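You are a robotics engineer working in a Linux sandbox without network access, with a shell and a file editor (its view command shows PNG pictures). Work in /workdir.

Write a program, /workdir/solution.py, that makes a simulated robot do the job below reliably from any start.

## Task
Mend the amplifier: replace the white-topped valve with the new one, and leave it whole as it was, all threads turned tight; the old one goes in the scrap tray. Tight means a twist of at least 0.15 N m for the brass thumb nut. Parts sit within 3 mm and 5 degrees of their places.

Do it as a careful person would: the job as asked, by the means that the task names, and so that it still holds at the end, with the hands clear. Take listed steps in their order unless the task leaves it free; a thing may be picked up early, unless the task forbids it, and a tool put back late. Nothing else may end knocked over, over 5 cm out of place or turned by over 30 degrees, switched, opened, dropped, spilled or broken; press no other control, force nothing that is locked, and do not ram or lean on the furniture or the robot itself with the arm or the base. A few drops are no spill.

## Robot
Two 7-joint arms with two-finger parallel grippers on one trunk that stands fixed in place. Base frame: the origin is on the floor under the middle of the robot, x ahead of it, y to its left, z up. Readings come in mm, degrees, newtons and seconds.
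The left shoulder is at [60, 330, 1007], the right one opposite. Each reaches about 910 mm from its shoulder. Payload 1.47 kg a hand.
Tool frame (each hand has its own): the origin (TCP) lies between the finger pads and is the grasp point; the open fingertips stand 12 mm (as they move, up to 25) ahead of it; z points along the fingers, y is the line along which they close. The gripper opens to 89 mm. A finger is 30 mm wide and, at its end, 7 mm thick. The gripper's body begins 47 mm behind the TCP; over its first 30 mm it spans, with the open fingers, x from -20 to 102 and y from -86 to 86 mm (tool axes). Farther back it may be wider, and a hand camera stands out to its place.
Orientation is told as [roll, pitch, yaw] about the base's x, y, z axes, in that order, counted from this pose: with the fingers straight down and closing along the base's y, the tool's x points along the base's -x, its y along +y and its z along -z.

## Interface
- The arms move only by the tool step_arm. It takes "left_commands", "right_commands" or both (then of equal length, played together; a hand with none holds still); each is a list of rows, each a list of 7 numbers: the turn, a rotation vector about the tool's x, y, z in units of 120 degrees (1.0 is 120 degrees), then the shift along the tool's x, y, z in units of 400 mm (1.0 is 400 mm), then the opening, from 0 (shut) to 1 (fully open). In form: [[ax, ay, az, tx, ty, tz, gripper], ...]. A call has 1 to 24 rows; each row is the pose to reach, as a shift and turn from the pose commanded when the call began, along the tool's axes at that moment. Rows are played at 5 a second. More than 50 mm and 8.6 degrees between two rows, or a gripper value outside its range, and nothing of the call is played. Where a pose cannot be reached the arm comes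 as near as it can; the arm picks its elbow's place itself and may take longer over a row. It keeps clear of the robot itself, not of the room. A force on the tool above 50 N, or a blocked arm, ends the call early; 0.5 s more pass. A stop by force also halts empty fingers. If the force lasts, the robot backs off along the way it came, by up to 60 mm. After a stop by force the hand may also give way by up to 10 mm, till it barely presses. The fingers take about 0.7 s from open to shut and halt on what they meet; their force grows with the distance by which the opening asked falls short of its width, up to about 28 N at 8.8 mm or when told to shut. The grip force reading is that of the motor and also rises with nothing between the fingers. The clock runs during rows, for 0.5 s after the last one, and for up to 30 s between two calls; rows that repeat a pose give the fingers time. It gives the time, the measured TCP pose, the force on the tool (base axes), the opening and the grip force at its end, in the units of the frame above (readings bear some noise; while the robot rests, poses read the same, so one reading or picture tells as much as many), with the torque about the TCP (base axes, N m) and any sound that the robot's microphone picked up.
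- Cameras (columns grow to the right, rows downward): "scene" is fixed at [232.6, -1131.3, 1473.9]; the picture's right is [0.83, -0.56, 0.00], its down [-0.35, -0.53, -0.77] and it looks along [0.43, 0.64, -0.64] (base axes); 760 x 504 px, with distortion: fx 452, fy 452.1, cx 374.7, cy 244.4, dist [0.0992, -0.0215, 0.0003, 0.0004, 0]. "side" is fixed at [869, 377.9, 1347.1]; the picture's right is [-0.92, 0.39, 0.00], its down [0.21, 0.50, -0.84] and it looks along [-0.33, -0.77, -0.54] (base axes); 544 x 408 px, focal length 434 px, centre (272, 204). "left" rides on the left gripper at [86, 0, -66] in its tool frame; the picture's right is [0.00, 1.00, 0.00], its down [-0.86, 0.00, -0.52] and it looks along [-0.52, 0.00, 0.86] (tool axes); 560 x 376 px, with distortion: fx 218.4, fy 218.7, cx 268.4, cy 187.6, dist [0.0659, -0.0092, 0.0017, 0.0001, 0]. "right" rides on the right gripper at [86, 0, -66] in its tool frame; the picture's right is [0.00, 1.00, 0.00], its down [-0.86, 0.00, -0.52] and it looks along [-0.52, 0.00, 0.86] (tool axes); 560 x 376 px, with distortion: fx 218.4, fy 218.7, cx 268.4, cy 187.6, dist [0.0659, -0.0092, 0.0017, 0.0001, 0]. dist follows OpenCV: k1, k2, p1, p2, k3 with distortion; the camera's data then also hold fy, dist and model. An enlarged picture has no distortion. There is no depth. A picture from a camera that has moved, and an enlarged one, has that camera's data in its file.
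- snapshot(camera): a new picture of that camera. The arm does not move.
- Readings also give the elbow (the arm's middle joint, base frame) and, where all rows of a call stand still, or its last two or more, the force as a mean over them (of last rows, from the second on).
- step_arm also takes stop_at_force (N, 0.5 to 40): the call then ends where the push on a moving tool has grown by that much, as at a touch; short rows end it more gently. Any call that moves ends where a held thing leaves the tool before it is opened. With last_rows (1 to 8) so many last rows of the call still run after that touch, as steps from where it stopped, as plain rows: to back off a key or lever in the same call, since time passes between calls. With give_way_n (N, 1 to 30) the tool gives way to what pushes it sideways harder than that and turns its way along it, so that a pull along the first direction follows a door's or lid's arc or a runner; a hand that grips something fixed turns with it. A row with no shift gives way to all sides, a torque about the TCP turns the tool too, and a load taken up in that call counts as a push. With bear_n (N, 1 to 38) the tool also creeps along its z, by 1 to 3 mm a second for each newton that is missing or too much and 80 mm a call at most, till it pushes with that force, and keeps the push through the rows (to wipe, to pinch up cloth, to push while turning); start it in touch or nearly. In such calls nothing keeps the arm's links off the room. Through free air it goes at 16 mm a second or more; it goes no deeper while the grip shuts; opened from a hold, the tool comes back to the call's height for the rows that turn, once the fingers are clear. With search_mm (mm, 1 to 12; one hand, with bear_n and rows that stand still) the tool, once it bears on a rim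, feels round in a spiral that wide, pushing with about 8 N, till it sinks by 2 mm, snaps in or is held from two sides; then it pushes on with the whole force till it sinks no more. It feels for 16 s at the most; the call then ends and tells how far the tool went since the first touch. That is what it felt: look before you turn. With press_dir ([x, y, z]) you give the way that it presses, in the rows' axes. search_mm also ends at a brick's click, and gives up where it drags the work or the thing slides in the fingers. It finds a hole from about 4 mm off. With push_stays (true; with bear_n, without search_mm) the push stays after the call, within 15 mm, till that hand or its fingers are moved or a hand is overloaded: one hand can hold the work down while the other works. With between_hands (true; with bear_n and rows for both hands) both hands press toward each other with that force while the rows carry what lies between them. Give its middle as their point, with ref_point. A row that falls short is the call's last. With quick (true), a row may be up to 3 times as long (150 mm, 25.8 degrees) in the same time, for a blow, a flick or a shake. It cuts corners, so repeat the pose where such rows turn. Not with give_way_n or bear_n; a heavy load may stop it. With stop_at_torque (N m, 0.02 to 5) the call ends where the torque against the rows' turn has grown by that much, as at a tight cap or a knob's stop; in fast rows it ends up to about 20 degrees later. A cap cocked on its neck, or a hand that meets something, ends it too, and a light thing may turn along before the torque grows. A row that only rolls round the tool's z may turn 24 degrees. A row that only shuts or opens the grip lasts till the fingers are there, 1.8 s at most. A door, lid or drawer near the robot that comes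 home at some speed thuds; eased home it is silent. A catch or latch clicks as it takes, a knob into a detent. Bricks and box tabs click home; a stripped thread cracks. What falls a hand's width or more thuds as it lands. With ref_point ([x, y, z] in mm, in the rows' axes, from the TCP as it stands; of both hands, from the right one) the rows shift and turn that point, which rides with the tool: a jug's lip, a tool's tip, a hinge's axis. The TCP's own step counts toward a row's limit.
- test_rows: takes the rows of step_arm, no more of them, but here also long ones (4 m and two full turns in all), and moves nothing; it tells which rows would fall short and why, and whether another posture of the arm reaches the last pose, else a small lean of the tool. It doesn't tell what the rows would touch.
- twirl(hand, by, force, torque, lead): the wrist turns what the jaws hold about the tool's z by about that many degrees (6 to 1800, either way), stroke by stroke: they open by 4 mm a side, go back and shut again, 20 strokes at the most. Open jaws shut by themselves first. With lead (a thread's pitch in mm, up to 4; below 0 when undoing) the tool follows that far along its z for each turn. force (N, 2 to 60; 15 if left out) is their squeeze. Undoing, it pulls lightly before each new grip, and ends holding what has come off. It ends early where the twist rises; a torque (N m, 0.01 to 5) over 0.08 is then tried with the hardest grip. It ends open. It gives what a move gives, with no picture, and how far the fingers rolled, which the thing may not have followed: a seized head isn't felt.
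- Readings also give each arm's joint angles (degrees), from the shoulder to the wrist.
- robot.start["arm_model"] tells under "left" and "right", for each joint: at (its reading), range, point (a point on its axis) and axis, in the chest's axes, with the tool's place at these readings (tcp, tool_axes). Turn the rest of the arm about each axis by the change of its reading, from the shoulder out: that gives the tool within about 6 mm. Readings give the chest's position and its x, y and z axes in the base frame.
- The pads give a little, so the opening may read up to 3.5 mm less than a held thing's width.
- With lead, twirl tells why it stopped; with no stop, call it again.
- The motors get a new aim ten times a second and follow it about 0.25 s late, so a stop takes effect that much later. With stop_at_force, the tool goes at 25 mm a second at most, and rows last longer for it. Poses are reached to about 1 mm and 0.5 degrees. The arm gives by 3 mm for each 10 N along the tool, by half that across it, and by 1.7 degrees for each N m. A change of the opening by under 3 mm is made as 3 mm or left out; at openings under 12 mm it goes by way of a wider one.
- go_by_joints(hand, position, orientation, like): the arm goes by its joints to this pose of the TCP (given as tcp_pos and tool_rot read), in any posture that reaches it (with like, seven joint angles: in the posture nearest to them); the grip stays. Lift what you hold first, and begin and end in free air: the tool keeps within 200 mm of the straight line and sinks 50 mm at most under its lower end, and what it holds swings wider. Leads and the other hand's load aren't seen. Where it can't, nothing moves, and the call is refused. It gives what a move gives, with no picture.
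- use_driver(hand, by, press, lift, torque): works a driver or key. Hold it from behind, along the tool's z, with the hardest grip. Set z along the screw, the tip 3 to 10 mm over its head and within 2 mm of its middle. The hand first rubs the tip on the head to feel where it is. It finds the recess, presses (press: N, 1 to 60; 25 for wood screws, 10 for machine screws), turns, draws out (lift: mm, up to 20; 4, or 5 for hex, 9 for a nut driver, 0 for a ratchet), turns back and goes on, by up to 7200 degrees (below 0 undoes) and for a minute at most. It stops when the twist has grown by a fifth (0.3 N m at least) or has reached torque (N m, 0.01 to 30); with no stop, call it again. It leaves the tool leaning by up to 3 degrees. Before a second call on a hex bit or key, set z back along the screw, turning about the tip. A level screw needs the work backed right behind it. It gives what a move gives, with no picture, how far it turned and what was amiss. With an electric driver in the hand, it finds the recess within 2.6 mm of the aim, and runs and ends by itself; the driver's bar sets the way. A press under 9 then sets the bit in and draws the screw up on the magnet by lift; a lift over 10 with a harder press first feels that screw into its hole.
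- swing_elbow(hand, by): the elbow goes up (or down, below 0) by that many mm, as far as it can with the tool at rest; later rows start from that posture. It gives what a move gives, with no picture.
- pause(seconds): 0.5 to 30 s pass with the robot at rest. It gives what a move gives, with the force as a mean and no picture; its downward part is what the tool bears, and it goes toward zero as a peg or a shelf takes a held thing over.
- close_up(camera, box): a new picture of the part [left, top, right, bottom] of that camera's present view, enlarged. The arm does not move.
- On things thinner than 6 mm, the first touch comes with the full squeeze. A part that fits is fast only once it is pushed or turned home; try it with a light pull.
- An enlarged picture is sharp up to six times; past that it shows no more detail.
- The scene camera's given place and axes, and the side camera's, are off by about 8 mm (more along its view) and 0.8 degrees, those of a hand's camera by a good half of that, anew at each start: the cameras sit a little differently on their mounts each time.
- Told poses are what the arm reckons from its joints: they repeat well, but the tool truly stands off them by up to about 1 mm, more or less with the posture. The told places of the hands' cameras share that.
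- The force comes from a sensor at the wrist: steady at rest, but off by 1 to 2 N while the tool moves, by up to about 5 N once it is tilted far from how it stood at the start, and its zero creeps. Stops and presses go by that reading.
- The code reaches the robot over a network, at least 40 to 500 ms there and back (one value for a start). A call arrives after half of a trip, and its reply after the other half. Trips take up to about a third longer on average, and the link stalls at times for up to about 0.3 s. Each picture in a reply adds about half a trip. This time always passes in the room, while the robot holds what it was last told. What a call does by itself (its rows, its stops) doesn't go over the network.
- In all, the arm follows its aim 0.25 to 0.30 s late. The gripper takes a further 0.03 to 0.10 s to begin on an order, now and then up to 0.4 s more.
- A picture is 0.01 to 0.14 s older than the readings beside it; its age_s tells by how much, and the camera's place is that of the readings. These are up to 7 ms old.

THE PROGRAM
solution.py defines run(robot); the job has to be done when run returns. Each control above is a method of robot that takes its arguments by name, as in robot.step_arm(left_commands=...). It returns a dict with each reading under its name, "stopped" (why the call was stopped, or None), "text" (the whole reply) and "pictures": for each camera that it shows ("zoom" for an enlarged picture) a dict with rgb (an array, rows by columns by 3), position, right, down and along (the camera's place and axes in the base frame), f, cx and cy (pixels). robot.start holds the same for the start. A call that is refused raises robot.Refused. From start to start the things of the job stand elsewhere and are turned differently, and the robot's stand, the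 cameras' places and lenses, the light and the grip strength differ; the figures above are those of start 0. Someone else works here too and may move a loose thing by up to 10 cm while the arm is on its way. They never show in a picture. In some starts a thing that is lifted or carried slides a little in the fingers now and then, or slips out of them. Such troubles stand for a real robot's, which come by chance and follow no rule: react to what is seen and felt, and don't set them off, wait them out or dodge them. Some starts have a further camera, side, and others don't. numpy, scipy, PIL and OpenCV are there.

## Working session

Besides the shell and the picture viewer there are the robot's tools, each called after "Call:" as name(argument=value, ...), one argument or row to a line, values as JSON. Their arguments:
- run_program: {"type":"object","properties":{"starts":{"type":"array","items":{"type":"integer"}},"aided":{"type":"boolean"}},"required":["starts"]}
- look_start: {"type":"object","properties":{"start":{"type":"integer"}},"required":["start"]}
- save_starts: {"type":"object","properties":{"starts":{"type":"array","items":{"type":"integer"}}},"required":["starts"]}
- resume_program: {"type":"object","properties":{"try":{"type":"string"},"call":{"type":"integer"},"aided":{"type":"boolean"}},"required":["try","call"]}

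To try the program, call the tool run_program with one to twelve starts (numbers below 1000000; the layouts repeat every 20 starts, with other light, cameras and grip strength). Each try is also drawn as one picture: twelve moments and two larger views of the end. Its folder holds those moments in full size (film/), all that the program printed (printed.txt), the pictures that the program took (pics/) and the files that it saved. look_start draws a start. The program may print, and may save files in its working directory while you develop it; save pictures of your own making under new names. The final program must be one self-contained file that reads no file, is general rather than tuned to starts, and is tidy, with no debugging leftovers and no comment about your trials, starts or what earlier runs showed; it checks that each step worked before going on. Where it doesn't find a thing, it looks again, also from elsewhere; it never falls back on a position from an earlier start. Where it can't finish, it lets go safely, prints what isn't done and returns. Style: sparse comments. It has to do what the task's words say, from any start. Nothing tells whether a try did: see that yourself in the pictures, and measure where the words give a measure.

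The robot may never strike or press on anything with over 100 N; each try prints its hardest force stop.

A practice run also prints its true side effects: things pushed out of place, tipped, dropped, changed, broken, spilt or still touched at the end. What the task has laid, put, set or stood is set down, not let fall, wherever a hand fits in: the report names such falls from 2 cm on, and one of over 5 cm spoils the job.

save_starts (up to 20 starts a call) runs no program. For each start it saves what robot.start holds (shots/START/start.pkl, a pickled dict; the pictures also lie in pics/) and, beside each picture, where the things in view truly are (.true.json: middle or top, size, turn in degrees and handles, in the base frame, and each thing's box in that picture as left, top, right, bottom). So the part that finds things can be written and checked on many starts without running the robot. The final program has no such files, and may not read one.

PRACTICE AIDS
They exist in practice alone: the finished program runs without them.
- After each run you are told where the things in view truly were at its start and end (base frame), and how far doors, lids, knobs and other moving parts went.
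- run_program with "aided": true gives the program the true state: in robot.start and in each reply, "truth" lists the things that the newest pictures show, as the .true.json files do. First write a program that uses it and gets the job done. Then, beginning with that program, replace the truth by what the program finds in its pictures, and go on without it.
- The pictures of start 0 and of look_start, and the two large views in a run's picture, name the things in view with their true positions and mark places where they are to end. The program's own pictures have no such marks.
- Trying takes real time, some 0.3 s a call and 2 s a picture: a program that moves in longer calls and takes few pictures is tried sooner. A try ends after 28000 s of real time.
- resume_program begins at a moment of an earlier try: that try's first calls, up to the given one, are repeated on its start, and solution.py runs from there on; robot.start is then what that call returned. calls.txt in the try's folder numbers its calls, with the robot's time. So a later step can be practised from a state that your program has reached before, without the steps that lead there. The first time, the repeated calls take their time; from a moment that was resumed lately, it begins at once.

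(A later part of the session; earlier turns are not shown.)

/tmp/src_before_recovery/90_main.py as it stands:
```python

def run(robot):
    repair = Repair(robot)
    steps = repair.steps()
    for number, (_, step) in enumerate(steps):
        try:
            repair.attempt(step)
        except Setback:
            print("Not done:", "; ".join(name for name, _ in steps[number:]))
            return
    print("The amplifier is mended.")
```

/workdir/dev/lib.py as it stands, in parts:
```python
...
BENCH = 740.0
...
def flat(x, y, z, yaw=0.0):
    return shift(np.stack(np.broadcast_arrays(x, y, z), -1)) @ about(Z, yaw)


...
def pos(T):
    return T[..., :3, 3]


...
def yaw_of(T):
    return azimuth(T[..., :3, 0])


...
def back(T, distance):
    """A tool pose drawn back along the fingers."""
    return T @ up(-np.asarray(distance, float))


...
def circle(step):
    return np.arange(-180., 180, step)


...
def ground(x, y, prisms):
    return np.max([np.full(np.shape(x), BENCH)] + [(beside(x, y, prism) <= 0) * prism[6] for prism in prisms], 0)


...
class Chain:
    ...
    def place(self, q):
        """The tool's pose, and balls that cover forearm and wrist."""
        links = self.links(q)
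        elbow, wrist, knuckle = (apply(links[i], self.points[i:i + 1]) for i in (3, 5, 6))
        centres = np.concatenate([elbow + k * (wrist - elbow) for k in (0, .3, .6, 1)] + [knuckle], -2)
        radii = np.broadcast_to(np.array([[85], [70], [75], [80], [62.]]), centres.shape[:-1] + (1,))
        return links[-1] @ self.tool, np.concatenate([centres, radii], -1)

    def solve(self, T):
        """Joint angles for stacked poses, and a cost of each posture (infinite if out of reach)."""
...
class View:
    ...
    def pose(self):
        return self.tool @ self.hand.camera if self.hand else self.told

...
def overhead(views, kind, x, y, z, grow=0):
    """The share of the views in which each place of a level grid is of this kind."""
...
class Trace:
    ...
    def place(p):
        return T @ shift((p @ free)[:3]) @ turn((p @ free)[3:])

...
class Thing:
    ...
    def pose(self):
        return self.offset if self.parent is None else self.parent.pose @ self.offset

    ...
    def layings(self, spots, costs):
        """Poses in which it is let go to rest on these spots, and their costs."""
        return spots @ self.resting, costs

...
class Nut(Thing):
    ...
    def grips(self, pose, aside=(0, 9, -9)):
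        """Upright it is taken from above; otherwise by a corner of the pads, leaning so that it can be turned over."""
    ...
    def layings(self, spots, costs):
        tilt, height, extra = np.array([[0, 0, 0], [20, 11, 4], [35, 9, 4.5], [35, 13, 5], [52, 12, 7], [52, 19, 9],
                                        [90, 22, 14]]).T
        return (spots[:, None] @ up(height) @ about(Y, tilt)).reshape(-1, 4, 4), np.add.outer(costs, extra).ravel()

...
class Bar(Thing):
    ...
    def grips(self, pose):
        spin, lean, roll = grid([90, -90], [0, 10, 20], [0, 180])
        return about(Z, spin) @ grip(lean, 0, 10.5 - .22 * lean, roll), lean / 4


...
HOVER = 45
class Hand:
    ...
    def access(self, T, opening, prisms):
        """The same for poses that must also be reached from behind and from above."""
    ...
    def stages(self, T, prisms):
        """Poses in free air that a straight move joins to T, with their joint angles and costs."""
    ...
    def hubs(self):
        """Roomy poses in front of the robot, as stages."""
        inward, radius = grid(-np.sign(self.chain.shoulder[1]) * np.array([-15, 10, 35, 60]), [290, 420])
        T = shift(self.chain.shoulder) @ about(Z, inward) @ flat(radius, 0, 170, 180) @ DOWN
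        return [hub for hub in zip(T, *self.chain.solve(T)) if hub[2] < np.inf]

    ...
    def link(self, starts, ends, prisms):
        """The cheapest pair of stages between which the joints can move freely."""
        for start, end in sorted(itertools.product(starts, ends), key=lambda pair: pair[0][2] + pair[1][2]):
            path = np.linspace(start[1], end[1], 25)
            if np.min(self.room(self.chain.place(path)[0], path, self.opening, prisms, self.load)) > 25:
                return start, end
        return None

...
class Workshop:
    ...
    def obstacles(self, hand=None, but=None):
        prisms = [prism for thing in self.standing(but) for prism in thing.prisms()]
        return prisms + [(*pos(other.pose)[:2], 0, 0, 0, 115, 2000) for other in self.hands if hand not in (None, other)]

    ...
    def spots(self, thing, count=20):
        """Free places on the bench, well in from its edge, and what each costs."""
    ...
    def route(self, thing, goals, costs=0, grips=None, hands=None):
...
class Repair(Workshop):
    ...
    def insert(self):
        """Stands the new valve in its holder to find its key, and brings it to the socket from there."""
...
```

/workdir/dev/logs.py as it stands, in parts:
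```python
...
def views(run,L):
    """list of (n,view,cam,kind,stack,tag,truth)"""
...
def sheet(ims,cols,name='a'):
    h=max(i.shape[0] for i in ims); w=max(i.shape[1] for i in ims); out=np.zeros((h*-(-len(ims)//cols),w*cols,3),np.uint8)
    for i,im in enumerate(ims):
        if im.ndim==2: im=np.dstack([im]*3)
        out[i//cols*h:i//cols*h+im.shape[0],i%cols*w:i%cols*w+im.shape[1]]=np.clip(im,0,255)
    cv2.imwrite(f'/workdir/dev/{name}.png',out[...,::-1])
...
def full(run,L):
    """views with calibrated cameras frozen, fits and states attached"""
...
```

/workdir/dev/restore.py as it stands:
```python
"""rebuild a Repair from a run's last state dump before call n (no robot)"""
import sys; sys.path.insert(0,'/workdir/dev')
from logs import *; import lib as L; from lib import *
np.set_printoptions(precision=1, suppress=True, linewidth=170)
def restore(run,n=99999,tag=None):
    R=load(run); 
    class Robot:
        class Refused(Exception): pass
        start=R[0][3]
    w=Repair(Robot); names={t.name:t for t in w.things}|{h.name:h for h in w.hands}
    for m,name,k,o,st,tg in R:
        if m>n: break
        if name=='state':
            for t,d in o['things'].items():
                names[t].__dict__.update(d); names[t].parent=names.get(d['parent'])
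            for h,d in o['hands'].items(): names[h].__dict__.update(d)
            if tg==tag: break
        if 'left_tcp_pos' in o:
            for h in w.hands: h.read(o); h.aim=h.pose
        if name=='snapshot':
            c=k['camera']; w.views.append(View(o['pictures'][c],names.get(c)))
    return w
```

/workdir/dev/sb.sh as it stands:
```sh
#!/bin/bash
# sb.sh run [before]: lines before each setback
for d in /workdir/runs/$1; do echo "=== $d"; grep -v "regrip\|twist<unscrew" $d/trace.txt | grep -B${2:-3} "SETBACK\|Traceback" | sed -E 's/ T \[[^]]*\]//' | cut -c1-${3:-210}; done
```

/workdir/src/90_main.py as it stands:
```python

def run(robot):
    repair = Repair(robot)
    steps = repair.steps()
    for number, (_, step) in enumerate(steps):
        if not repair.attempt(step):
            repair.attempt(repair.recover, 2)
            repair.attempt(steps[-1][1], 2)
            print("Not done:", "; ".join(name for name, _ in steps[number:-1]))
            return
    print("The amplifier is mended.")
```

```bash
cd /workdir; for s in 32 33 38 35; do dev/sb.sh "022_start$s" 4 190 | head -24; done
```

```text
=== /workdir/runs/022_start32
# let go ('second nut', 'err [ 0.  -1.   0.5] yaw 90.0/100.0 tilt 0.0/0')
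# fit second nut reach 20 sup 0.99 moved [-0.5  0.7  0. ] err [-0.5 -0.3  0.5] yaw 90.0/100.0 tilt 0.0/0 2.4s
# ===== take off the bar
# route bar inf None 0.0s
# SETBACK the bar could not be laid on the bench
128 292 step_ l set_jaws<recover [650.4 670.0 811.3] [-0.1 0.1 -45.1] F [-0.4 0.2 -0.2] o 46.1  
129 294 step_ l glide<recover [650.4 669.5 840.8] [-0.1 0.1 -45.1] F [-0.6 0.2 -0.8] o 46.1 {'_force': 25} 
# route bar inf None 0.1s
# SETBACK the bar could not be laid on the bench
130 297 step_ l set_jaws<recover [650.4 669.6 841.6] [-0.1 0.1 -45.1] F [-0.3 0.3 -0.5] o 57.9  
131 299 step_ l glide<recover [650.0 670.0 871.2] [-0.1 0.1 -45.1] F [-0.4 0.3 -0.6] o 57.9 {'_force': 25} 
# route bar inf None 0.0s
# SETBACK the bar could not be laid on the bench
132 301 step_ l set_jaws<recover [650.0 670.0 871.1] [-0.1 0.1 -45.1] F [-0.3 0.2 -0.5] o 70.1  
133 303 step_ l glide<recover [649.7 670.3 901.1] [-0.1 0.1 -45.1] F [-0.3 0.2 -0.6] o 70.1 {'_force': 25} 
# route bar inf None 0.0s
# SETBACK the bar could not be laid on the bench
134 306 step_ l set_jaws<recover [649.7 670.2 901.0] [-0.1 0.1 -45.1] F [-0.5 -0.1 -0.6] o 81.6  
135 308 step_ l glide<recover [649.7 670.1 930.7] [-0.1 0.1 -45.2] F [-0.2 0.4 -0.5] o 81.9 {'_force': 25} 
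# route bar inf None 0.0s
# SETBACK the bar could not be laid on the bench
136 310 step_ l set_jaws<recover [649.7 670.0 930.8] [-0.1 0.1 -45.2] F [-0.3 0.5 -0.5] o 88.8  
137 312 step_ l glide<recover [650.1 670.2 961.1] [-0.1 0.1 -45.2] F [-0.7 0.5 -0.7] o 88.8 {'_force': 25} 
=== /workdir/runs/022_start33
# fit bar reach 3 sup 0.93 moved [ 0.2 -0.2  0. ] err [-0.3  0.   0. ] yaw -89.4/-90.0 tilt 0.0/0 0.3s
# ===== tighten the second nut
# wrench right lean 0 52.0 348.0 0.5s
# route second nut inf None 0.0s
# SETBACK no hand can bring the second nut where it belongs
274 522 step_ r set_jaws<recover [661.9 -179.0 949.9] [0.1 -0.1 90.6] F [-0.1 0.6 0.1] o 70.4  
275 524 step_ r glide<recover [661.3 -179.1 979.3] [0.1 0.0 90.6] F [0.0 0.5 0.2] o 70.4 {'_force': 25} 
# wrench right lean 0 52.0 348.0 0.6s
# route second nut inf None 0.0s
# SETBACK no hand can bring the second nut where it belongs
276 526 step_ r set_jaws<recover [661.4 -179.1 979.3] [0.1 -0.1 90.6] F [-0.1 0.3 0.0] o 82.4  
277 528 step_ r glide<recover [661.6 -179.1 1009.6] [0.1 0.0 90.6] F [0.2 0.6 0.1] o 82.4 {'_force': 25} 
# wrench right lean 0 52.0 348.0 0.4s
# route second nut inf None 0.0s
# SETBACK no hand can bring the second nut where it belongs
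278 530 step_ r set_jaws<recover [661.6 -179.2 1009.5] [0.1 0.0 90.6] F [0.1 0.6 -0.2] o 88.7  
279 532 step_ r glide<recover [661.4 -179.1 1038.7] [0.1 0.0 90.6] F [0.1 0.7 0.1] o 88.7 {'_force': 25} 
# wrench right lean 0 52.0 348.0 0.5s
# route second nut inf None 0.0s
# SETBACK no hand can bring the second nut where it belongs
280 534 step_ r set_jaws<recover [661.4 -179.1 1038.7] [0.1 0.0 90.6] F [0.1 0.7 0.0] o 88.7  
281 536 step_ r glide<recover [662.1 -179.1 1069.2] [0.1 0.0 90.6] F [0.1 0.5 0.0] o 88.7 {'_force': 25} 
# wrench right lean 0 52.0 348.0 0.8s
=== /workdir/runs/022_start38
72 194 step_ r glide<travel<carry [648.8 -188.9 996.3] [-0.1 -0.2 -18.0] F [0.0 0.2 -0.4] o 24.0  
73 196 step_ r drop<due<glide<travel [648.8 -188.9 996.2] [-0.1 -0.3 -18.0] F [0.0 0.1 -0.1] o 43.5  
74 197 step_ r drop<due<glide<travel [648.8 -188.9 996.2] [-0.1 -0.3 -18.0] F [0.0 0.0 -0.1] o 0.0  
# DROP first nut [39.0, 81.0, 230.0] -> ([41.0, -82.0, 157.0], 0) ([43.0, 46.0, 157.0], 180)
# SETBACK the right hand did not get where it was sent
--
100 250 step_ r glide<arch<travel<carry [710.1 -330.4 961.6] [-0.1 0.1 134.8] F [0.0 -0.1 -0.4] o 22.8  
101 251 step_ r drop<due<glide<arch<travel [710.1 -330.2 961.5] [-0.1 0.0 134.9] F [0.0 0.2 0.0] o 44.0  heard: thud
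102 253 step_ r drop<due<glide<arch<travel [710.1 -330.2 961.5] [-0.1 0.0 134.9] F [-0.1 0.3 -0.1] o 0.0  
# DROP first nut [15.0, 233.0, 195.0] -> ([41.0, -82.0, 157.0], 0) ([16.0, 230.0, 6.0], 180)
# SETBACK the right hand did not get where it was sent
--
# let go ('old valve', 'err [-8.   7.1  0.3] yaw 76.2/-109.0 tilt 91.3/92')
# fit old valve reach 20 sup 0.75 moved [10.7 -7.2  0.3] err [ 2.6 -0.1  0.6] yaw 76.2/-109.0 tilt 91.3/92 0.6s
# ===== plug in the new valve
# route new valve 2.2 ('right', 'lean 65', array([-17.,  -0.,  12.]), 'goal', array([ 627., -460.,  800.]), 'tilt 0') 0.2s
# SETBACK there is no free way for the right hand
195 438 step_ r set_jaws<recover [542.7 232.1 821.0] [-0.4 -51.9 -13.7] F [0.1 0.0 -0.3] o 54.5  
196 440 step_ r glide<recover [519.3 238.1 839.7] [-0.4 -51.9 -13.6] F [0.1 0.1 -0.3] o 54.5 {'_force': 25} 
# route new valve 2.2 ('right', 'lean 65', array([-17.,  -0.,  12.]), 'goal', array([ 627., -460.,  800.]), 'tilt 0') 0.3s
# SETBACK there is no free way for the right hand
197 442 step_ r set_jaws<recover [519.5 237.9 839.6] [-0.4 -51.9 -13.7] F [0.1 0.1 -0.1] o 66.5  
198 444 step_ r glide<recover [496.8 243.9 857.8] [-0.4 -51.9 -13.7] F [-0.1 0.3 -0.1] o 66.5 {'_force': 25} 
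=== /workdir/runs/022_start35
3 12 go_by r travel<<genexpr><face<calibrate [668.3 -225.9 980.5] [-4.9 1.6 80.4] F [0.3 0.4 -0.6] o 88.8  
5 16 go_by r travel<<genexpr><face<calibrate [708.7 -220.9 980.8] [-5.1 1.5 160.3] F [0.8 0.6 0.0] o 88.8  
7 19 go_by r travel<<genexpr><face<calibrate [698.3 -171.5 981.9] [5.0 1.4 -136.9] F [0.2 -0.1 0.1] o 88.8  
9 23 go_by r travel<<genexpr><face<calibrate [659.1 -182.0 981.3] [4.9 1.5 -56.7] F [0.6 0.7 0.0] o 88.8  
# SETBACK the amplifier was not recognised
--
18 46 go_by r travel<<genexpr><face<calibrate [679.3 -216.4 981.6] [-5.0 1.5 101.7] F [0.3 0.2 0.0] o 88.8  
20 50 step_ r glide<arch<travel<<genexpr><face [709.4 -205.2 981.3] [-4.8 1.5 161.5] F [0.6 0.7 0.1] o 88.8  
22 53 go_by r travel<<genexpr><face<calibrate [697.7 -156.6 980.9] [5.1 1.6 -135.3] F [0.3 0.3 0.4] o 88.8  
24 56 go_by r travel<<genexpr><face<calibrate [658.8 -167.5 981.3] [5.1 1.4 -55.2] F [0.8 0.9 -0.1] o 88.8  
# SETBACK the amplifier was not recognised
--
33 80 go_by r travel<<genexpr><face<calibrate [669.4 -222.5 981.4] [-4.8 1.4 80.5] F [0.3 0.2 0.4] o 88.8  
35 83 go_by r travel<<genexpr><face<calibrate [709.0 -215.4 981.7] [-5.1 1.6 160.8] F [0.8 0.5 0.2] o 88.8  
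37 86 go_by r travel<<genexpr><face<calibrate [698.1 -166.7 980.8] [5.0 1.6 -136.4] F [0.6 -0.3 0.4] o 88.8  
39 90 go_by r travel<<genexpr><face<calibrate [659.2 -177.1 981.4] [5.1 1.5 -56.3] F [0.8 0.2 -0.3] o 88.8  
# SETBACK the amplifier was not recognised
--
122 284 step_ r glide<travel<carry [702.1 -276.4 996.6] [0.1 0.3 -29.4] F [-0.1 0.2 -0.6] o 23.2  
123 286 step_ r drop<due<glide<travel [702.3 -277.0 995.3] [0.1 0.4 -29.4] F [0.0 0.3 0.1] o 44.0  
124 288 step_ r drop<due<glide<travel [702.3 -276.9 995.3] [0.1 0.4 -29.4] F [-0.1 0.3 0.1] o 0.0  
# DROP first nut [38.0, 79.0, 230.0] -> ([40.0, -82.0, 157.0], 0) ([23.0, 45.0, 157.0], 180)
# SETBACK the right hand did not get where it was sent
```

```bash
cd /workdir; cat dev/mock.py; cat dev/t_show.py; cat dev/build.sh; ls runs | tail -30; ls shots
```

```text
"""kinematic mock: checks logic and planning, not vision"""
import sys,time,pickle,traceback; sys.path.insert(0,'/workdir/dev')
import numpy as np, lib as L; from lib import *
LAY=pickle.load(open('/workdir/dev/lay2.pkl','rb'))
def stack():
    f=sys._getframe(1); o=[]
    while f: o.append(f.f_code.co_name); f=f.f_back
    return o
class Mock:
    class Refused(Exception): pass
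    def __init__(s,n):
        s.start=pickle.load(open(f'/workdir/shots/{n%20}/start.pkl','rb')); s.o={k:v for k,v in s.start.items() if k!='pictures'}; s.n=0; s.turned=0; s.hook=lambda *a:None; s.log=[]
    def put(s,h,T,q=None):
        H=s.H[h]
        if q is None:
            q,c=H.chain.solve(T[None]); q=q[0]
            if c[0]==np.inf: s.log.append('unreach@'+'<'.join(stack()[4:7]))
        s.o[h+'_tcp_pos']=pos(T).tolist(); s.o[h+'_tool_rot']=Rotation.from_matrix((T@DOWN)[:3,:3]).as_euler('xyz',degrees=True).tolist(); s.o[h+'_joint angles']=list(q); s.T[h]=T
    def go_by_joints(s,hand,position,orientation,like):
        T=shift(position); T[:3,:3]=Rotation.from_euler('xyz',orientation,degrees=True).as_matrix()@DOWN[:3,:3]; s.put(hand,T,like); s.n+=1
        return s.reply(hand,None)
    def reply(s,h,stopped):
        return dict(s.o,stopped=s.hook(s,h,stack()) or stopped,text='heard: snap' if 'press_home' in stack() else '')
    def step_arm(s,**k):
        h='left' if 'left_commands' in k else 'right'; rows=np.array(k[h+'_commands']); st=stack(); s.n+=1; stopped=None
        d=np.diff(np.vstack([np.zeros(7),rows]),axis=0)
        assert len(rows)<=24 and np.linalg.norm(d[:,3:6],axis=1).max()*400<=50 and rows[:,6].max()<=1, st
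        for a,b in zip(np.vstack([np.zeros(7),rows]),rows):
            v=rotvec(inv(turn(a[:3]*120))@turn(b[:3]*120)); assert np.linalg.norm(v)<=8.6 or (np.linalg.norm(v[:2])<.7 and abs(v[2])<=24),(v,st)
        r=rows[-1]; T=s.T[h]@shift(r[3:6]*400)@turn(r[:3]*120); s.o[h+'_wrist_torque']=[0,0,.3*('tighten' in st)]
        if 'stop_at_force' in k:
            if 'undo' in st:
                s.turned+=1
                if 'unscrew' not in st or s.turned%3: T,stopped=s.T[h],'force'
            elif 'lay' in st and k['stop_at_force']==3: T,stopped=up(8)@T,'force'
            elif 'touch' in st: T,stopped=up(7)@T,'force'
            
        if 'stop_at_torque' in k and min(n.height for n in s.w.nuts if gap(n.pose,T)<60)<.3: stopped='torque'; T=s.T[h]@shift(rows[2,3:6]*400)@turn(rows[2,:3]*120)
        s.put(h,T)
        if r[6]>0: s.o[h+'_opening']=r[6]*JAWS
        elif s.H[h].jaws>0: s.o[h+'_opening']=min((t for t in s.w.things if hasattr(t,'width') and t.offset is not None),key=lambda t:gap(t.pose@up(10*isinstance(t,Nut)),T@up(15))).width
        return s.reply(h,stopped)
    def picture(s,c):
        p=dict(s.start['pictures'][c]); p['rgb']=p['rgb']*0; s.n+=1
        if c in s.T:
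            C=s.T[c]@CAMERA; p.update(position=pos(C),right=C[:3,0],down=C[:3,1],along=C[:3,2])
        return p
    def snapshot(s,camera): return dict(pictures={camera:s.picture(camera)})
    def close_up(s,camera,box): return dict(pictures=dict(zoom=s.picture(camera)))
real_seek,real_over=L.seek,L.overhead
def setup(n):
    R=Mock(n); w=Repair(R); R.w=w; R.H={h.name:h for h in w.hands}; R.T={h.name:h.pose for h in w.hands}; l=LAY[n%20]
    F=lambda p,d=0:flat(p[0],p[1],BENCH,p[2]+d)
    R.true={w.amp:F(l['amp'],-90),w.tray:F(l['tray'],90),w.holder:F(l['holder']),w.new:F(l['new'],-90)@w.new.resting}
    def seek(views,patches,yaws,*a,**k):
        for t,T in R.true.items():
            if t.patches is patches: return flat(*pos(T)[:2],BENCH,azimuth(T[:3,2]) if isinstance(t,Valve) else yaw_of(T)),.9
        return real_seek(views,patches,yaws,*a,**k)
    L.seek=seek; L.overhead=lambda views,*a,**k:real_over([v for v in views if v.rgb.any()],*a,**k)
    def fit(t,v,reach):
        if t in R.true and t.parent is None:
            return (R.true[t],.9) if gap(R.true[t],t.pose)<reach+8 else (t.pose,.1)
        return t.pose,.9
    Thing.fit=fit; Valve.stripe=lambda t,v:0. if t.keyed or abs(wrap(yaw_of(t.pose)-yaw_of(w.amp.pose)))<5 or getattr(t,'seen',0) else setattr(t,'seen',1) or 37.*n%360
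    def cal(s,h,*a):
        h.set_jaws(JAWS); p=apply(s.amp.pose,[[0,0,110]])[0]
        assert sum(h.face(p,230,25,azimuth(p-h.chain.shoulder)+d) for d in(-120,-40,40,120))>2
        h.calibrated=s.amp.sure=True; s.amp.put(R.true[s.amp])
    Workshop.calibrate=cal; Repair.whiteness=lambda s,k:k[1,3]
    lift=Workshop.lift
    def lift2(h,t,*a): R.true.pop(t,None); R.log.append('%s%s%.0f'%(t.name[0],h.name[0].upper(),slant(inv(inv(t.pose)@h.pose)@DOWN))); lift(w,h,t,*a)
    w.lift=lift2
    return R,w
def go(n,prep=None):
    R,w=setup(n); t0=time.time()
    if prep: prep(R,w)
    try:
        for name,step in w.steps():
            if not w.attempt(step): raise Setback()
        res='ok'
    except Setback as e: res='FAILED %s: %s'%(name,e)
    except Exception: res='CRASH '+name+traceback.format_exc()[-700:]
    print(n,res,R.n,'calls %.0fs'%(time.time()-t0),*R.log,flush=True)
if __name__=='__main__':
    for n in sys.argv[1:] or range(20): go(int(n))
import sys; sys.path.insert(0,'dev')
from logs import *; import lib as L; from lib import *
# usage: t_show.py cols run:n ...
K={'amplifier':Amplifier,'scrap tray':Tray,'valve holder':Holder,'bar':Bar,'first nut':Nut,'second nut':Nut,'socket':Socket}
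ims=[]; cache={}
for a in sys.argv[2:]:
    run,n=a.split(':'); V=cache.setdefault(run,None) or full(run,L); cache[run]=V
    v=[v for v in V if v.n>=int(n)][0]; v0=v.rgb
    for f in v.fits[-3:]:
        v.rgb=v0; im=draw(v,L,K.get(f['thing'],Valve)('a').outline,f['pose'],1)
        m=(im!=v0).any(-1); out=v0.copy() if f is v.fits[-3:][0] else out; out[m]=im[m]
    ims.append(cv2.putText((out if v.fits else v0).copy(),'%s:%d'%(run[4:],v.n),(5,20),0,.6,(255,255,0),2))
sheet(ims,int(sys.argv[1]))
#!/bin/bash
# build.sh [extra files]: concatenates src into solution.py
cd /workdir; cat src/[0-8]*.py > dev/lib.py; cat dev/lib.py ${@:-src/90_main.py} > solution.py; python -m py_compile solution.py
020_start1
020_start13
020_start15
020_start18
020_start19
020_start2
020_start5
020_start8
021_start20
021_start21
021_start22
021_start23
021_start24
021_start25
021_start26
021_start27
021_start28
021_start29
021_start30
021_start31
022_start22
022_start23
022_start32
022_start33
022_start34
022_start35
022_start36
022_start37
022_start38
022_start39
0
1
10
11
12
13
14
15
16
17
18
19
2
3
4
5
6
7
8
9
```

```bash
cd /workdir; cat > /tmp/a.py <<'E'
import sys; sys.path.insert(0,'/workdir/dev')
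from restore import *
w=restore('022_start32',tag='take off the bar')
for t in w.things: print(t.name,pos(t.pose),round(float(yaw_of(t.pose))))
S,c=w.spots(w.bar,60)
print(len(S)); u={}
for T,cc in zip(S,c): u.setdefault(tuple(pos(T)[:2]),[]).append(cc)
for k,v in u.items(): print(k,len(v),round(min(v),1),end=' | ')
print()
prisms=w.obstacles(but=w.bar); poses,extra=w.bar.grips(w.bar.pose)
for h in w.hands: print(h.name,h.access(w.bar.pose@poses,w.bar.gape,prisms))
print(w.route(w.bar,*w.bar.layings(S,c)).cost)
E
python /tmp/a.py; grep -n "^# =====\|^# route\|^# wrench\|let go" runs/022_start32/trace.txt | head -12
```

```text
amplifier [704.  184.8 740. ] -155
leaflet [985.   5. 740.] 172
scrap tray [656.6 495.9 740. ] 57
valve holder [ 682.4 -150.9  740. ] 25
socket [682.9 135.3 840. ] -155
bar [667.7 167.9 890. ] -155
first nut [649.8 -31.  740. ] 0
second nut [649.5 670.7 740. ] 0
old valve [682.9 135.3 840. ] -155
sound valve [652.6 200.6 840. ] -155
new valve [ 554.  -137.3  755.4] 90
230
(np.float64(730.0), np.float64(-330.0)) 8 5.5 | (np.float64(710.0), np.float64(-370.0)) 10 5.6 | (np.float64(750.0), np.float64(-370.0)) 2 5.9 | (np.float64(690.0), np.float64(-410.0)) 18 6.0 | (np.float64(730.0), np.float64(-410.0)) 6 6.0 | (np.float64(670.0), np.float64(-370.0)) 18 6.2 | (np.float64(790.0), np.float64(350.0)) 2 6.5 | (np.float64(710.0), np.float64(-450.0)) 10 6.8 | (np.float64(670.0), np.float64(-450.0)) 18 6.9 | (np.float64(650.0), np.float64(-410.0)) 10 7.1 | (np.float64(710.0), np.float64(-290.0)) 6 7.2 | (np.float64(790.0), np.float64(410.0)) 2 7.3 | (np.float64(790.0), np.float64(450.0)) 2 7.4 | (np.float64(690.0), np.float64(-330.0)) 18 7.7 | (np.float64(750.0), np.float64(-450.0)) 2 8.1 | (np.float64(630.0), np.float64(-370.0)) 6 8.2 | (np.float64(630.0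), np.float64(-450.0)) 6 8.8 | (np.float64(690.0), np.float64(-490.0)) 16 9.1 | (np.float64(750.0), np.float64(-290.0)) 6 9.2 | (np.float64(650.0), np.float64(-490.0)) 10 9.8 | (np.float64(730.0), np.float64(-490.0)) 6 9.8 | (np.float64(610.0), np.float64(-410.0)) 2 10.2 | (np.float64(770.0), np.float64(-250.0)) 2 10.4 | (np.float64(690.0), np.float64(-530.0)) 8 10.7 | (np.float64(710.0), np.float64(-250.0)) 6 10.7 | (np.float64(650.0), np.float64(-330.0)) 10 10.9 | (np.float64(610.0), np.float64(-490.0)) 2 11.0 | (np.float64(770.0), np.float64(-130.0)) 2 11.2 | (np.float64(770.0), np.float64(-210.0)) 2 11.3 | (np.float64(610.0), np.float64(-330.0)) 2 11.7 | (np.float64(670.0), np.float64(-290.0)) 8 11.9 | (np.float64(630.0), np.float64(-290.0)) 2 15.9 | (np.float64(670.0), np.float64(-250.0)) 2 19.2 | 
left [0.3 1.1 0.3 1.  0.5 0.9 1.1 0.3 1.4 0.5 inf inf]
right [inf inf inf inf inf inf inf inf inf inf inf inf]
inf
2:# ===== find the amplifier
10:# ===== find the new valve, its holder and the tray
31:# ===== take off the first nut
32:# wrench left lean 0 348.0 640.0 0.6s
72:# route first nut 6.0 ('left', 'lean 0', array([-0.,  0., 27.]), 'goal', array([650., -30., 740.]), 'tilt 0') 0.0s
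81:# let go ('first nut', 'err [0.  1.  0.5] yaw 90.0/-152.0 tilt 0.0/0')
83:# ===== take off the second nut
84:# wrench left lean 0 360.0 652.0 0.5s
125:# route second nut 5.4 ('left', 'lean 0', array([-0.,  0., 26.]), 'goal', array([650., 670., 740.]), 'tilt 0') 0.1s
133:# let go ('second nut', 'err [ 0.  -1.   0.5] yaw 90.0/100.0 tilt 0.0/0')
135:# ===== take off the bar
136:# route bar inf None 0.0s
```

```bash
cd /workdir; cat > /tmp/a.py <<'E'
import sys; sys.path.insert(0,'/workdir/dev')
from restore import *
ims=[]
for run,tag in (('022_start32','take off the bar'),('022_start33','tighten the second nut')):
    w=restore(run,tag=tag)
    xs, ys = np.arange(-200, 1200, 10.), np.arange(-1200, 1200, 10.)
    x, y = np.meshgrid(xs, ys, indexing="ij")
    bare = (overhead(w.views, "bench", x, y, BENCH) > .45)
    im=np.dstack([bare*150]*3).astype(np.uint8)
    im[ground(x,y,w.obstacles())>BENCH]+=np.uint8([100,0,0])
    for h in w.hands: im[abs(np.hypot(x-h.chain.shoulder[0],y-h.chain.shoulder[1])-740)<5]=(0,255,0)
    im=cv2.resize(im[50:][::-1,::-1],None,fx=4,fy=4,interpolation=0)
    ims+= [im, w.views[0].rgb]
    print([ (t.name,pos(t.pose)) for t in w.things])
sheet(ims,2)
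E
python /tmp/a.py
```

```text
[('amplifier', array([704. , 184.8, 740. ])), ('leaflet', array([985.,   5., 740.])), ('scrap tray', array([656.6, 495.9, 740. ])), ('valve holder', array([ 682.4, -150.9,  740. ])), ('socket', array([682.9, 135.3, 840. ])), ('bar', array([667.7, 167.9, 890. ])), ('first nut', array([649.8, -31. , 740. ])), ('second nut', array([649.5, 670.7, 740. ])), ('old valve', array([682.9, 135.3, 840. ])), ('sound valve', array([652.6, 200.6, 840. ])), ('new valve', array([ 554. , -137.3,  755.4]))]
[('amplifier', array([ 701.9, -178.5,  740. ])), ('leaflet', array([1015., -140.,  740.])), ('scrap tray', array([698.6, 252.3, 740. ])), ('valve holder', array([ 724.8, -390. ,  740. ])), ('socket', array([ 661.7, -214.2,  840. ])), ('bar', array([ 661.7, -179. ,  890. ])), ('first nut', array([ 691. , -549.3,  740. ])), ('second nut', array([730.8,  90.9, 740. ])), ('old valve', array([712.3, 261.3, 759.6])), ('sound valve', array([ 661.6, -142.7,  840. ])), ('new valve', array([ 661.6, -215. ,  840. ]))]
```

View /workdir/dev/a.png

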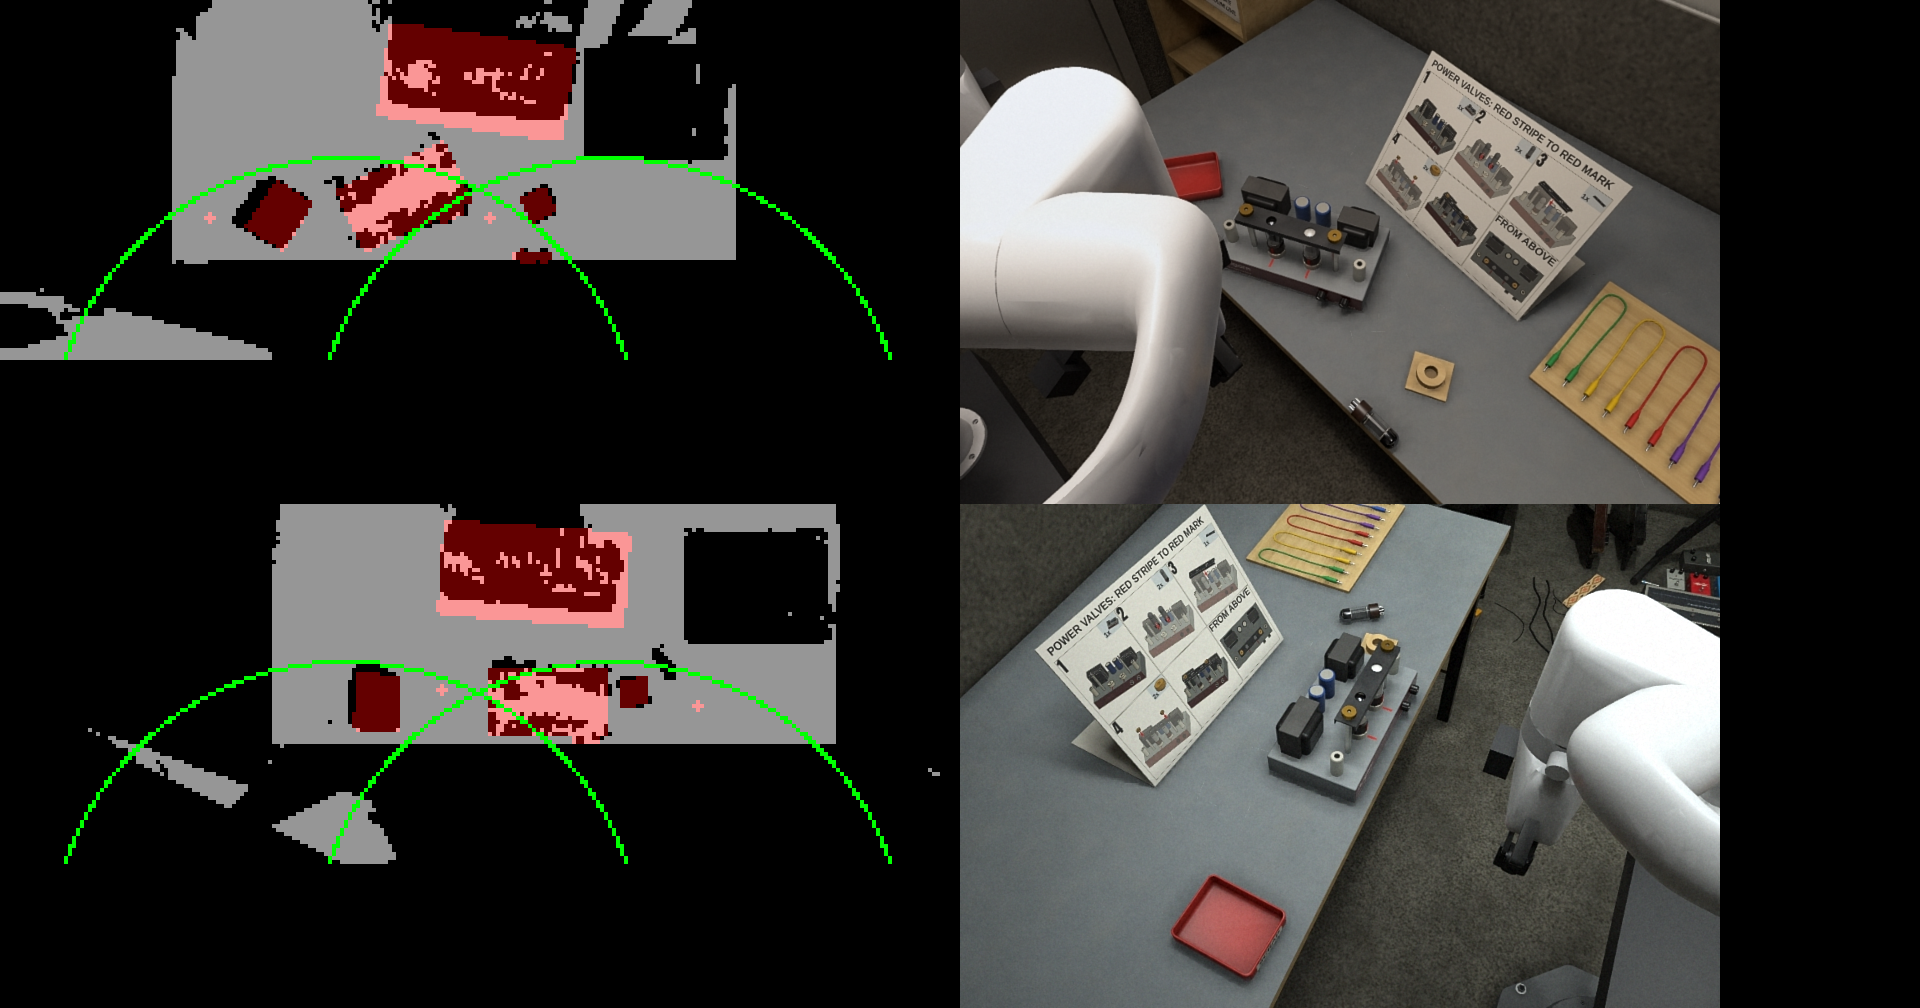

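```bash
cd /workdir; cat > /tmp/a.py <<'E'
import sys; sys.path.insert(0,'/workdir/dev')
from restore import *
w=restore('022_start38',tag='plug in the new valve')
for t in w.things: print(t.name,pos(t.pose),round(float(yaw_of(t.pose))))
h=w.hands[1]; w.working=h; print(pos(h.pose),h.joints,h.chain.solve(h.pose[None]),pos(w.hands[0].pose))
goals = w.holder.pose @ flat(0, 0, 59.75, circle(10))
r=w.route(w.new,goals); print(r.cost,r.hand.name)
G=back(r.place@r.grip,HOVER); print(pos(G),h.chain.solve(G[None]))
prisms=w.obstacles(h)
E=h.stages(G,prisms); S=h.stages(h.pose,prisms)
print(len(S),len(E),len(h.hubs()))
for T,q,c in S[:6]+E[:6]+h.hubs(): print(pos(T),q,round(c,1))
print([bool(h.link([hub],E,prisms)) for hub in h.hubs()],[bool(h.link(S,[hub],prisms)) for hub in h.hubs()])
E
python /tmp/a.py; grep -n "SETBACK" runs/022_start38/trace.txt | head -20; tail -5 runs/022_start38/trace.txt | cut -c1-200
```

```text
amplifier [ 667.1 -101.2  740. ] -166
leaflet [ 975. -290.  740.] -172
scrap tray [595.  220.1 740. ] 76
valve holder [ 626.9 -460.2  740. ] -4
socket [ 637.2 -145.9  840. ] -166
bar [ 630.3 -669.9  752. ] -180
first nut [ 707.2 -328.2  740. ] 0
second nut [ 630.9 -329.9  740. ] 0
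old valve [605.6 212.9 759.6] -14
sound valve [619.5 -76.2 840. ] -166
new valve [ 744.5 -480.   755.3] 60
[542.5 232.1 820.9] [ 62.1  59.6  -1.3  62.6 -60.1  59.9 -71.2] (array([[ 61.5,  59.6,   0. ,  62.7, -61.2,  60.3, -71.1]]), array([0.6])) [ 349.7  329.8 1146.6]
2.211896682556969 right
[ 732.2 -509.6  812. ] (array([[-22.8,  56.8,   0. ,  59.6,  28.8,  66.6,  77.3]]), array([0.4]))
0 16 8
[ 682.7 -559.1  812. ] [-28.3  50.6   0.   70.   28.9  65.2  70.5] 70.8
[ 732.2 -509.6  847. ] [-23.   54.4   0.   58.2  28.   69.9  79.1] 37.6
[ 682.7 -559.1  847. ] [-28.5  48.    0.   68.9  28.2  68.6  72.3] 105.8
[ 662.2 -509.6  847. ] [-25.   38.8   0.   84.6  30.1  61.4  71.7] 105.8
[ 732.2 -509.6  882. ] [-23.2  52.7   0.   55.7  27.4  73.8  81. ] 73.7
[ 682.7 -559.1  882. ] [-28.7  45.9   0.   66.8  27.5  72.4  74.1] 140.8
[ 340.1 -405.1 1177. ] [-15.  -31.5  -0.  110.8  -0.  100.7   0. ] 0.0
[ 465.7 -438.7 1177. ] [-15.   -7.5  -0.   90.4   0.   97.1   0. ] 0.0
[ 345.6 -279.6 1177. ] [ 10.  -31.5  -0.  110.8  -0.  100.7   0. ] 0.0
[ 473.6 -257.1 1177. ] [10.  -7.5 -0.  90.4  0.  97.1  0. ] 0.0
[ 297.6 -163.7 1177. ] [ 35.  -31.5  -0.  110.8  -0.  100.7   0. ] 0.0
[ 404.   -89.1 1177. ] [35.  -7.5 -0.  90.4  0.  97.1  0. ] 0.0
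[ 205.   -78.9 1177. ] [ 60.  -31.5  -0.  110.8   0.  100.7   0. ] 0.0
[ 270.    33.7 1177. ] [60.  -7.5 -0.  90.4 -0.  97.1 -0. ] 0.0
[True, True, True, True, True, True, True, True] [False, False, False, False, False, False, False, False]
76:# SETBACK the right hand did not get where it was sent
105:# SETBACK the right hand did not get where it was sent
213:# SETBACK there is no free way for the right hand
217:# SETBACK there is no free way for the right hand
221:# SETBACK there is no free way for the right hand
225:# SETBACK there is no free way for the right hand
229:# SETBACK there is no free way for the right hand
233:# SETBACK there is no free way for the right hand
# SETBACK there is no free way for the right hand
203 454 step_ r set_jaws<recover [451.9 255.2 895.1] [-0.4 -51.9 -13.7] F [0.2 0.1 0.0] T [0.01 0.05 0.01] o 88.5  
204 456 step_ r glide<recover [429.2 261.7 913.3] [-0.4 -51.9 -14.1] F [0.3 0.0 -0.2] T [0.01 0.02 0.02] o 88.5 {'_force': 25} 
# route new valve 2.2 ('right', 'lean 65', array([-17.,  -0.,  12.]), 'goal', array([ 627., -460.,  800.]), 'tilt 0') 0.2s
# SETBACK there is no free way for the right hand
```

```bash
cd /workdir; head -50 runs/022_start35/trace.txt | cut -c1-170 | grep "#"; cat > /tmp/b.py <<'E'
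import sys; sys.path.insert(0,'/workdir/dev')
from logs import *; import lib as L
V=full('022_start35',L)
print([(v.n,v.cam,v.kind) for v in V[:24]])
sheet([v.rgb for v in V if v.n in (4,6,8,10)]+[V[0].rgb],3)
print([t for t in V[0].truth if 'ampl' in t['name']])
E
python /tmp/b.py
```

```text
# ===== find the amplifier
# SETBACK the amplifier was not recognised
# SETBACK the amplifier was not recognised
# SETBACK the amplifier was not recognised
# cal right [ 4.48 -2.79 14.32] [0.03 0.28 0.01] err [-0.2  0.1  0. ] yaw -58.6/-58.0 tilt 0.0/0 10.1s
# ===== find the new valve, its holder and the tray
# fit valve holder reach 14 sup 0.96 moved [ 7.7 -4.4  0. ] err [-0.3 -1.4  0. ] yaw 105.1/-75.0 tilt 0.0/0 0.2s
# fit valve holder reach 3 sup 0.96 moved [-0.  0.  0.] err [-0.3 -1.4  0. ] yaw 105.1/-75.0 tilt 0.0/0 0.1s
# fit new valve reach 14 sup 0.35 moved [-11.4  -6.1   0.2] err [35.4 28.5  0.5] yaw -30.0/-93.0 tilt 91.2/92 0.8s
# fit new valve reach 3 sup 0.35 moved [-0.1 -0.1  0. ] err [35.3 28.4  0.6] yaw -30.0/-93.0 tilt 91.2/92 0.1s
# fit new valve reach 14 sup 0.33 moved [-15.2   5.    0.1] err [20.2 33.5  0.6] yaw -30.0/-93.0 tilt 91.1/92 0.7s
# fit new valve reach 3 sup 0.35 moved [ 0.  -0.1  0. ] err [20.2 33.4  0.6] yaw -30.0/-93.0 tilt 91.1/92 0.1s
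# fit new valve reach 14 sup 0.85 moved [1.2 8.7 0. ] err [-0.  -1.7  0.3] yaw 90.0/-93.0 tilt 91.3/92 1.1s
# fit new valve reach 3 sup 0.85 moved [0. 0. 0.] err [-0.  -1.7  0.3] yaw 90.0/-93.0 tilt 91.3/92 0.2s
[(0, 'scene', 'scene'), (0, 'right', 'right'), (0, 'left', 'left'), (0, 'side', 'side'), (4, 'right', 'right'), (6, 'right', 'right'), (8, 'right', 'right'), (10, 'right', 'right'), (13, 'scene', 'scene'), (14, 'side', 'side'), (15, 'left', 'left'), (16, 'right', 'right'), (19, 'right', 'right'), (21, 'right', 'right'), (23, 'right', 'right'), (25, 'right', 'right'), (28, 'scene', 'scene'), (29, 'side', 'side'), (30, 'left', 'left'), (31, 'right', 'right'), (34, 'right', 'right'), (36, 'right', 'right'), (38, 'right', 'right'), (40, 'right', 'right')]
[{'name': 'valve power amplifier', 'centre': [693.0, -189.0, 821.0], 'size': [300.0, 170.0, 161.0], 'yaw': -58.0, 'tilt': 0, 'foot_top_z': [740.0, 901.0]}]
```

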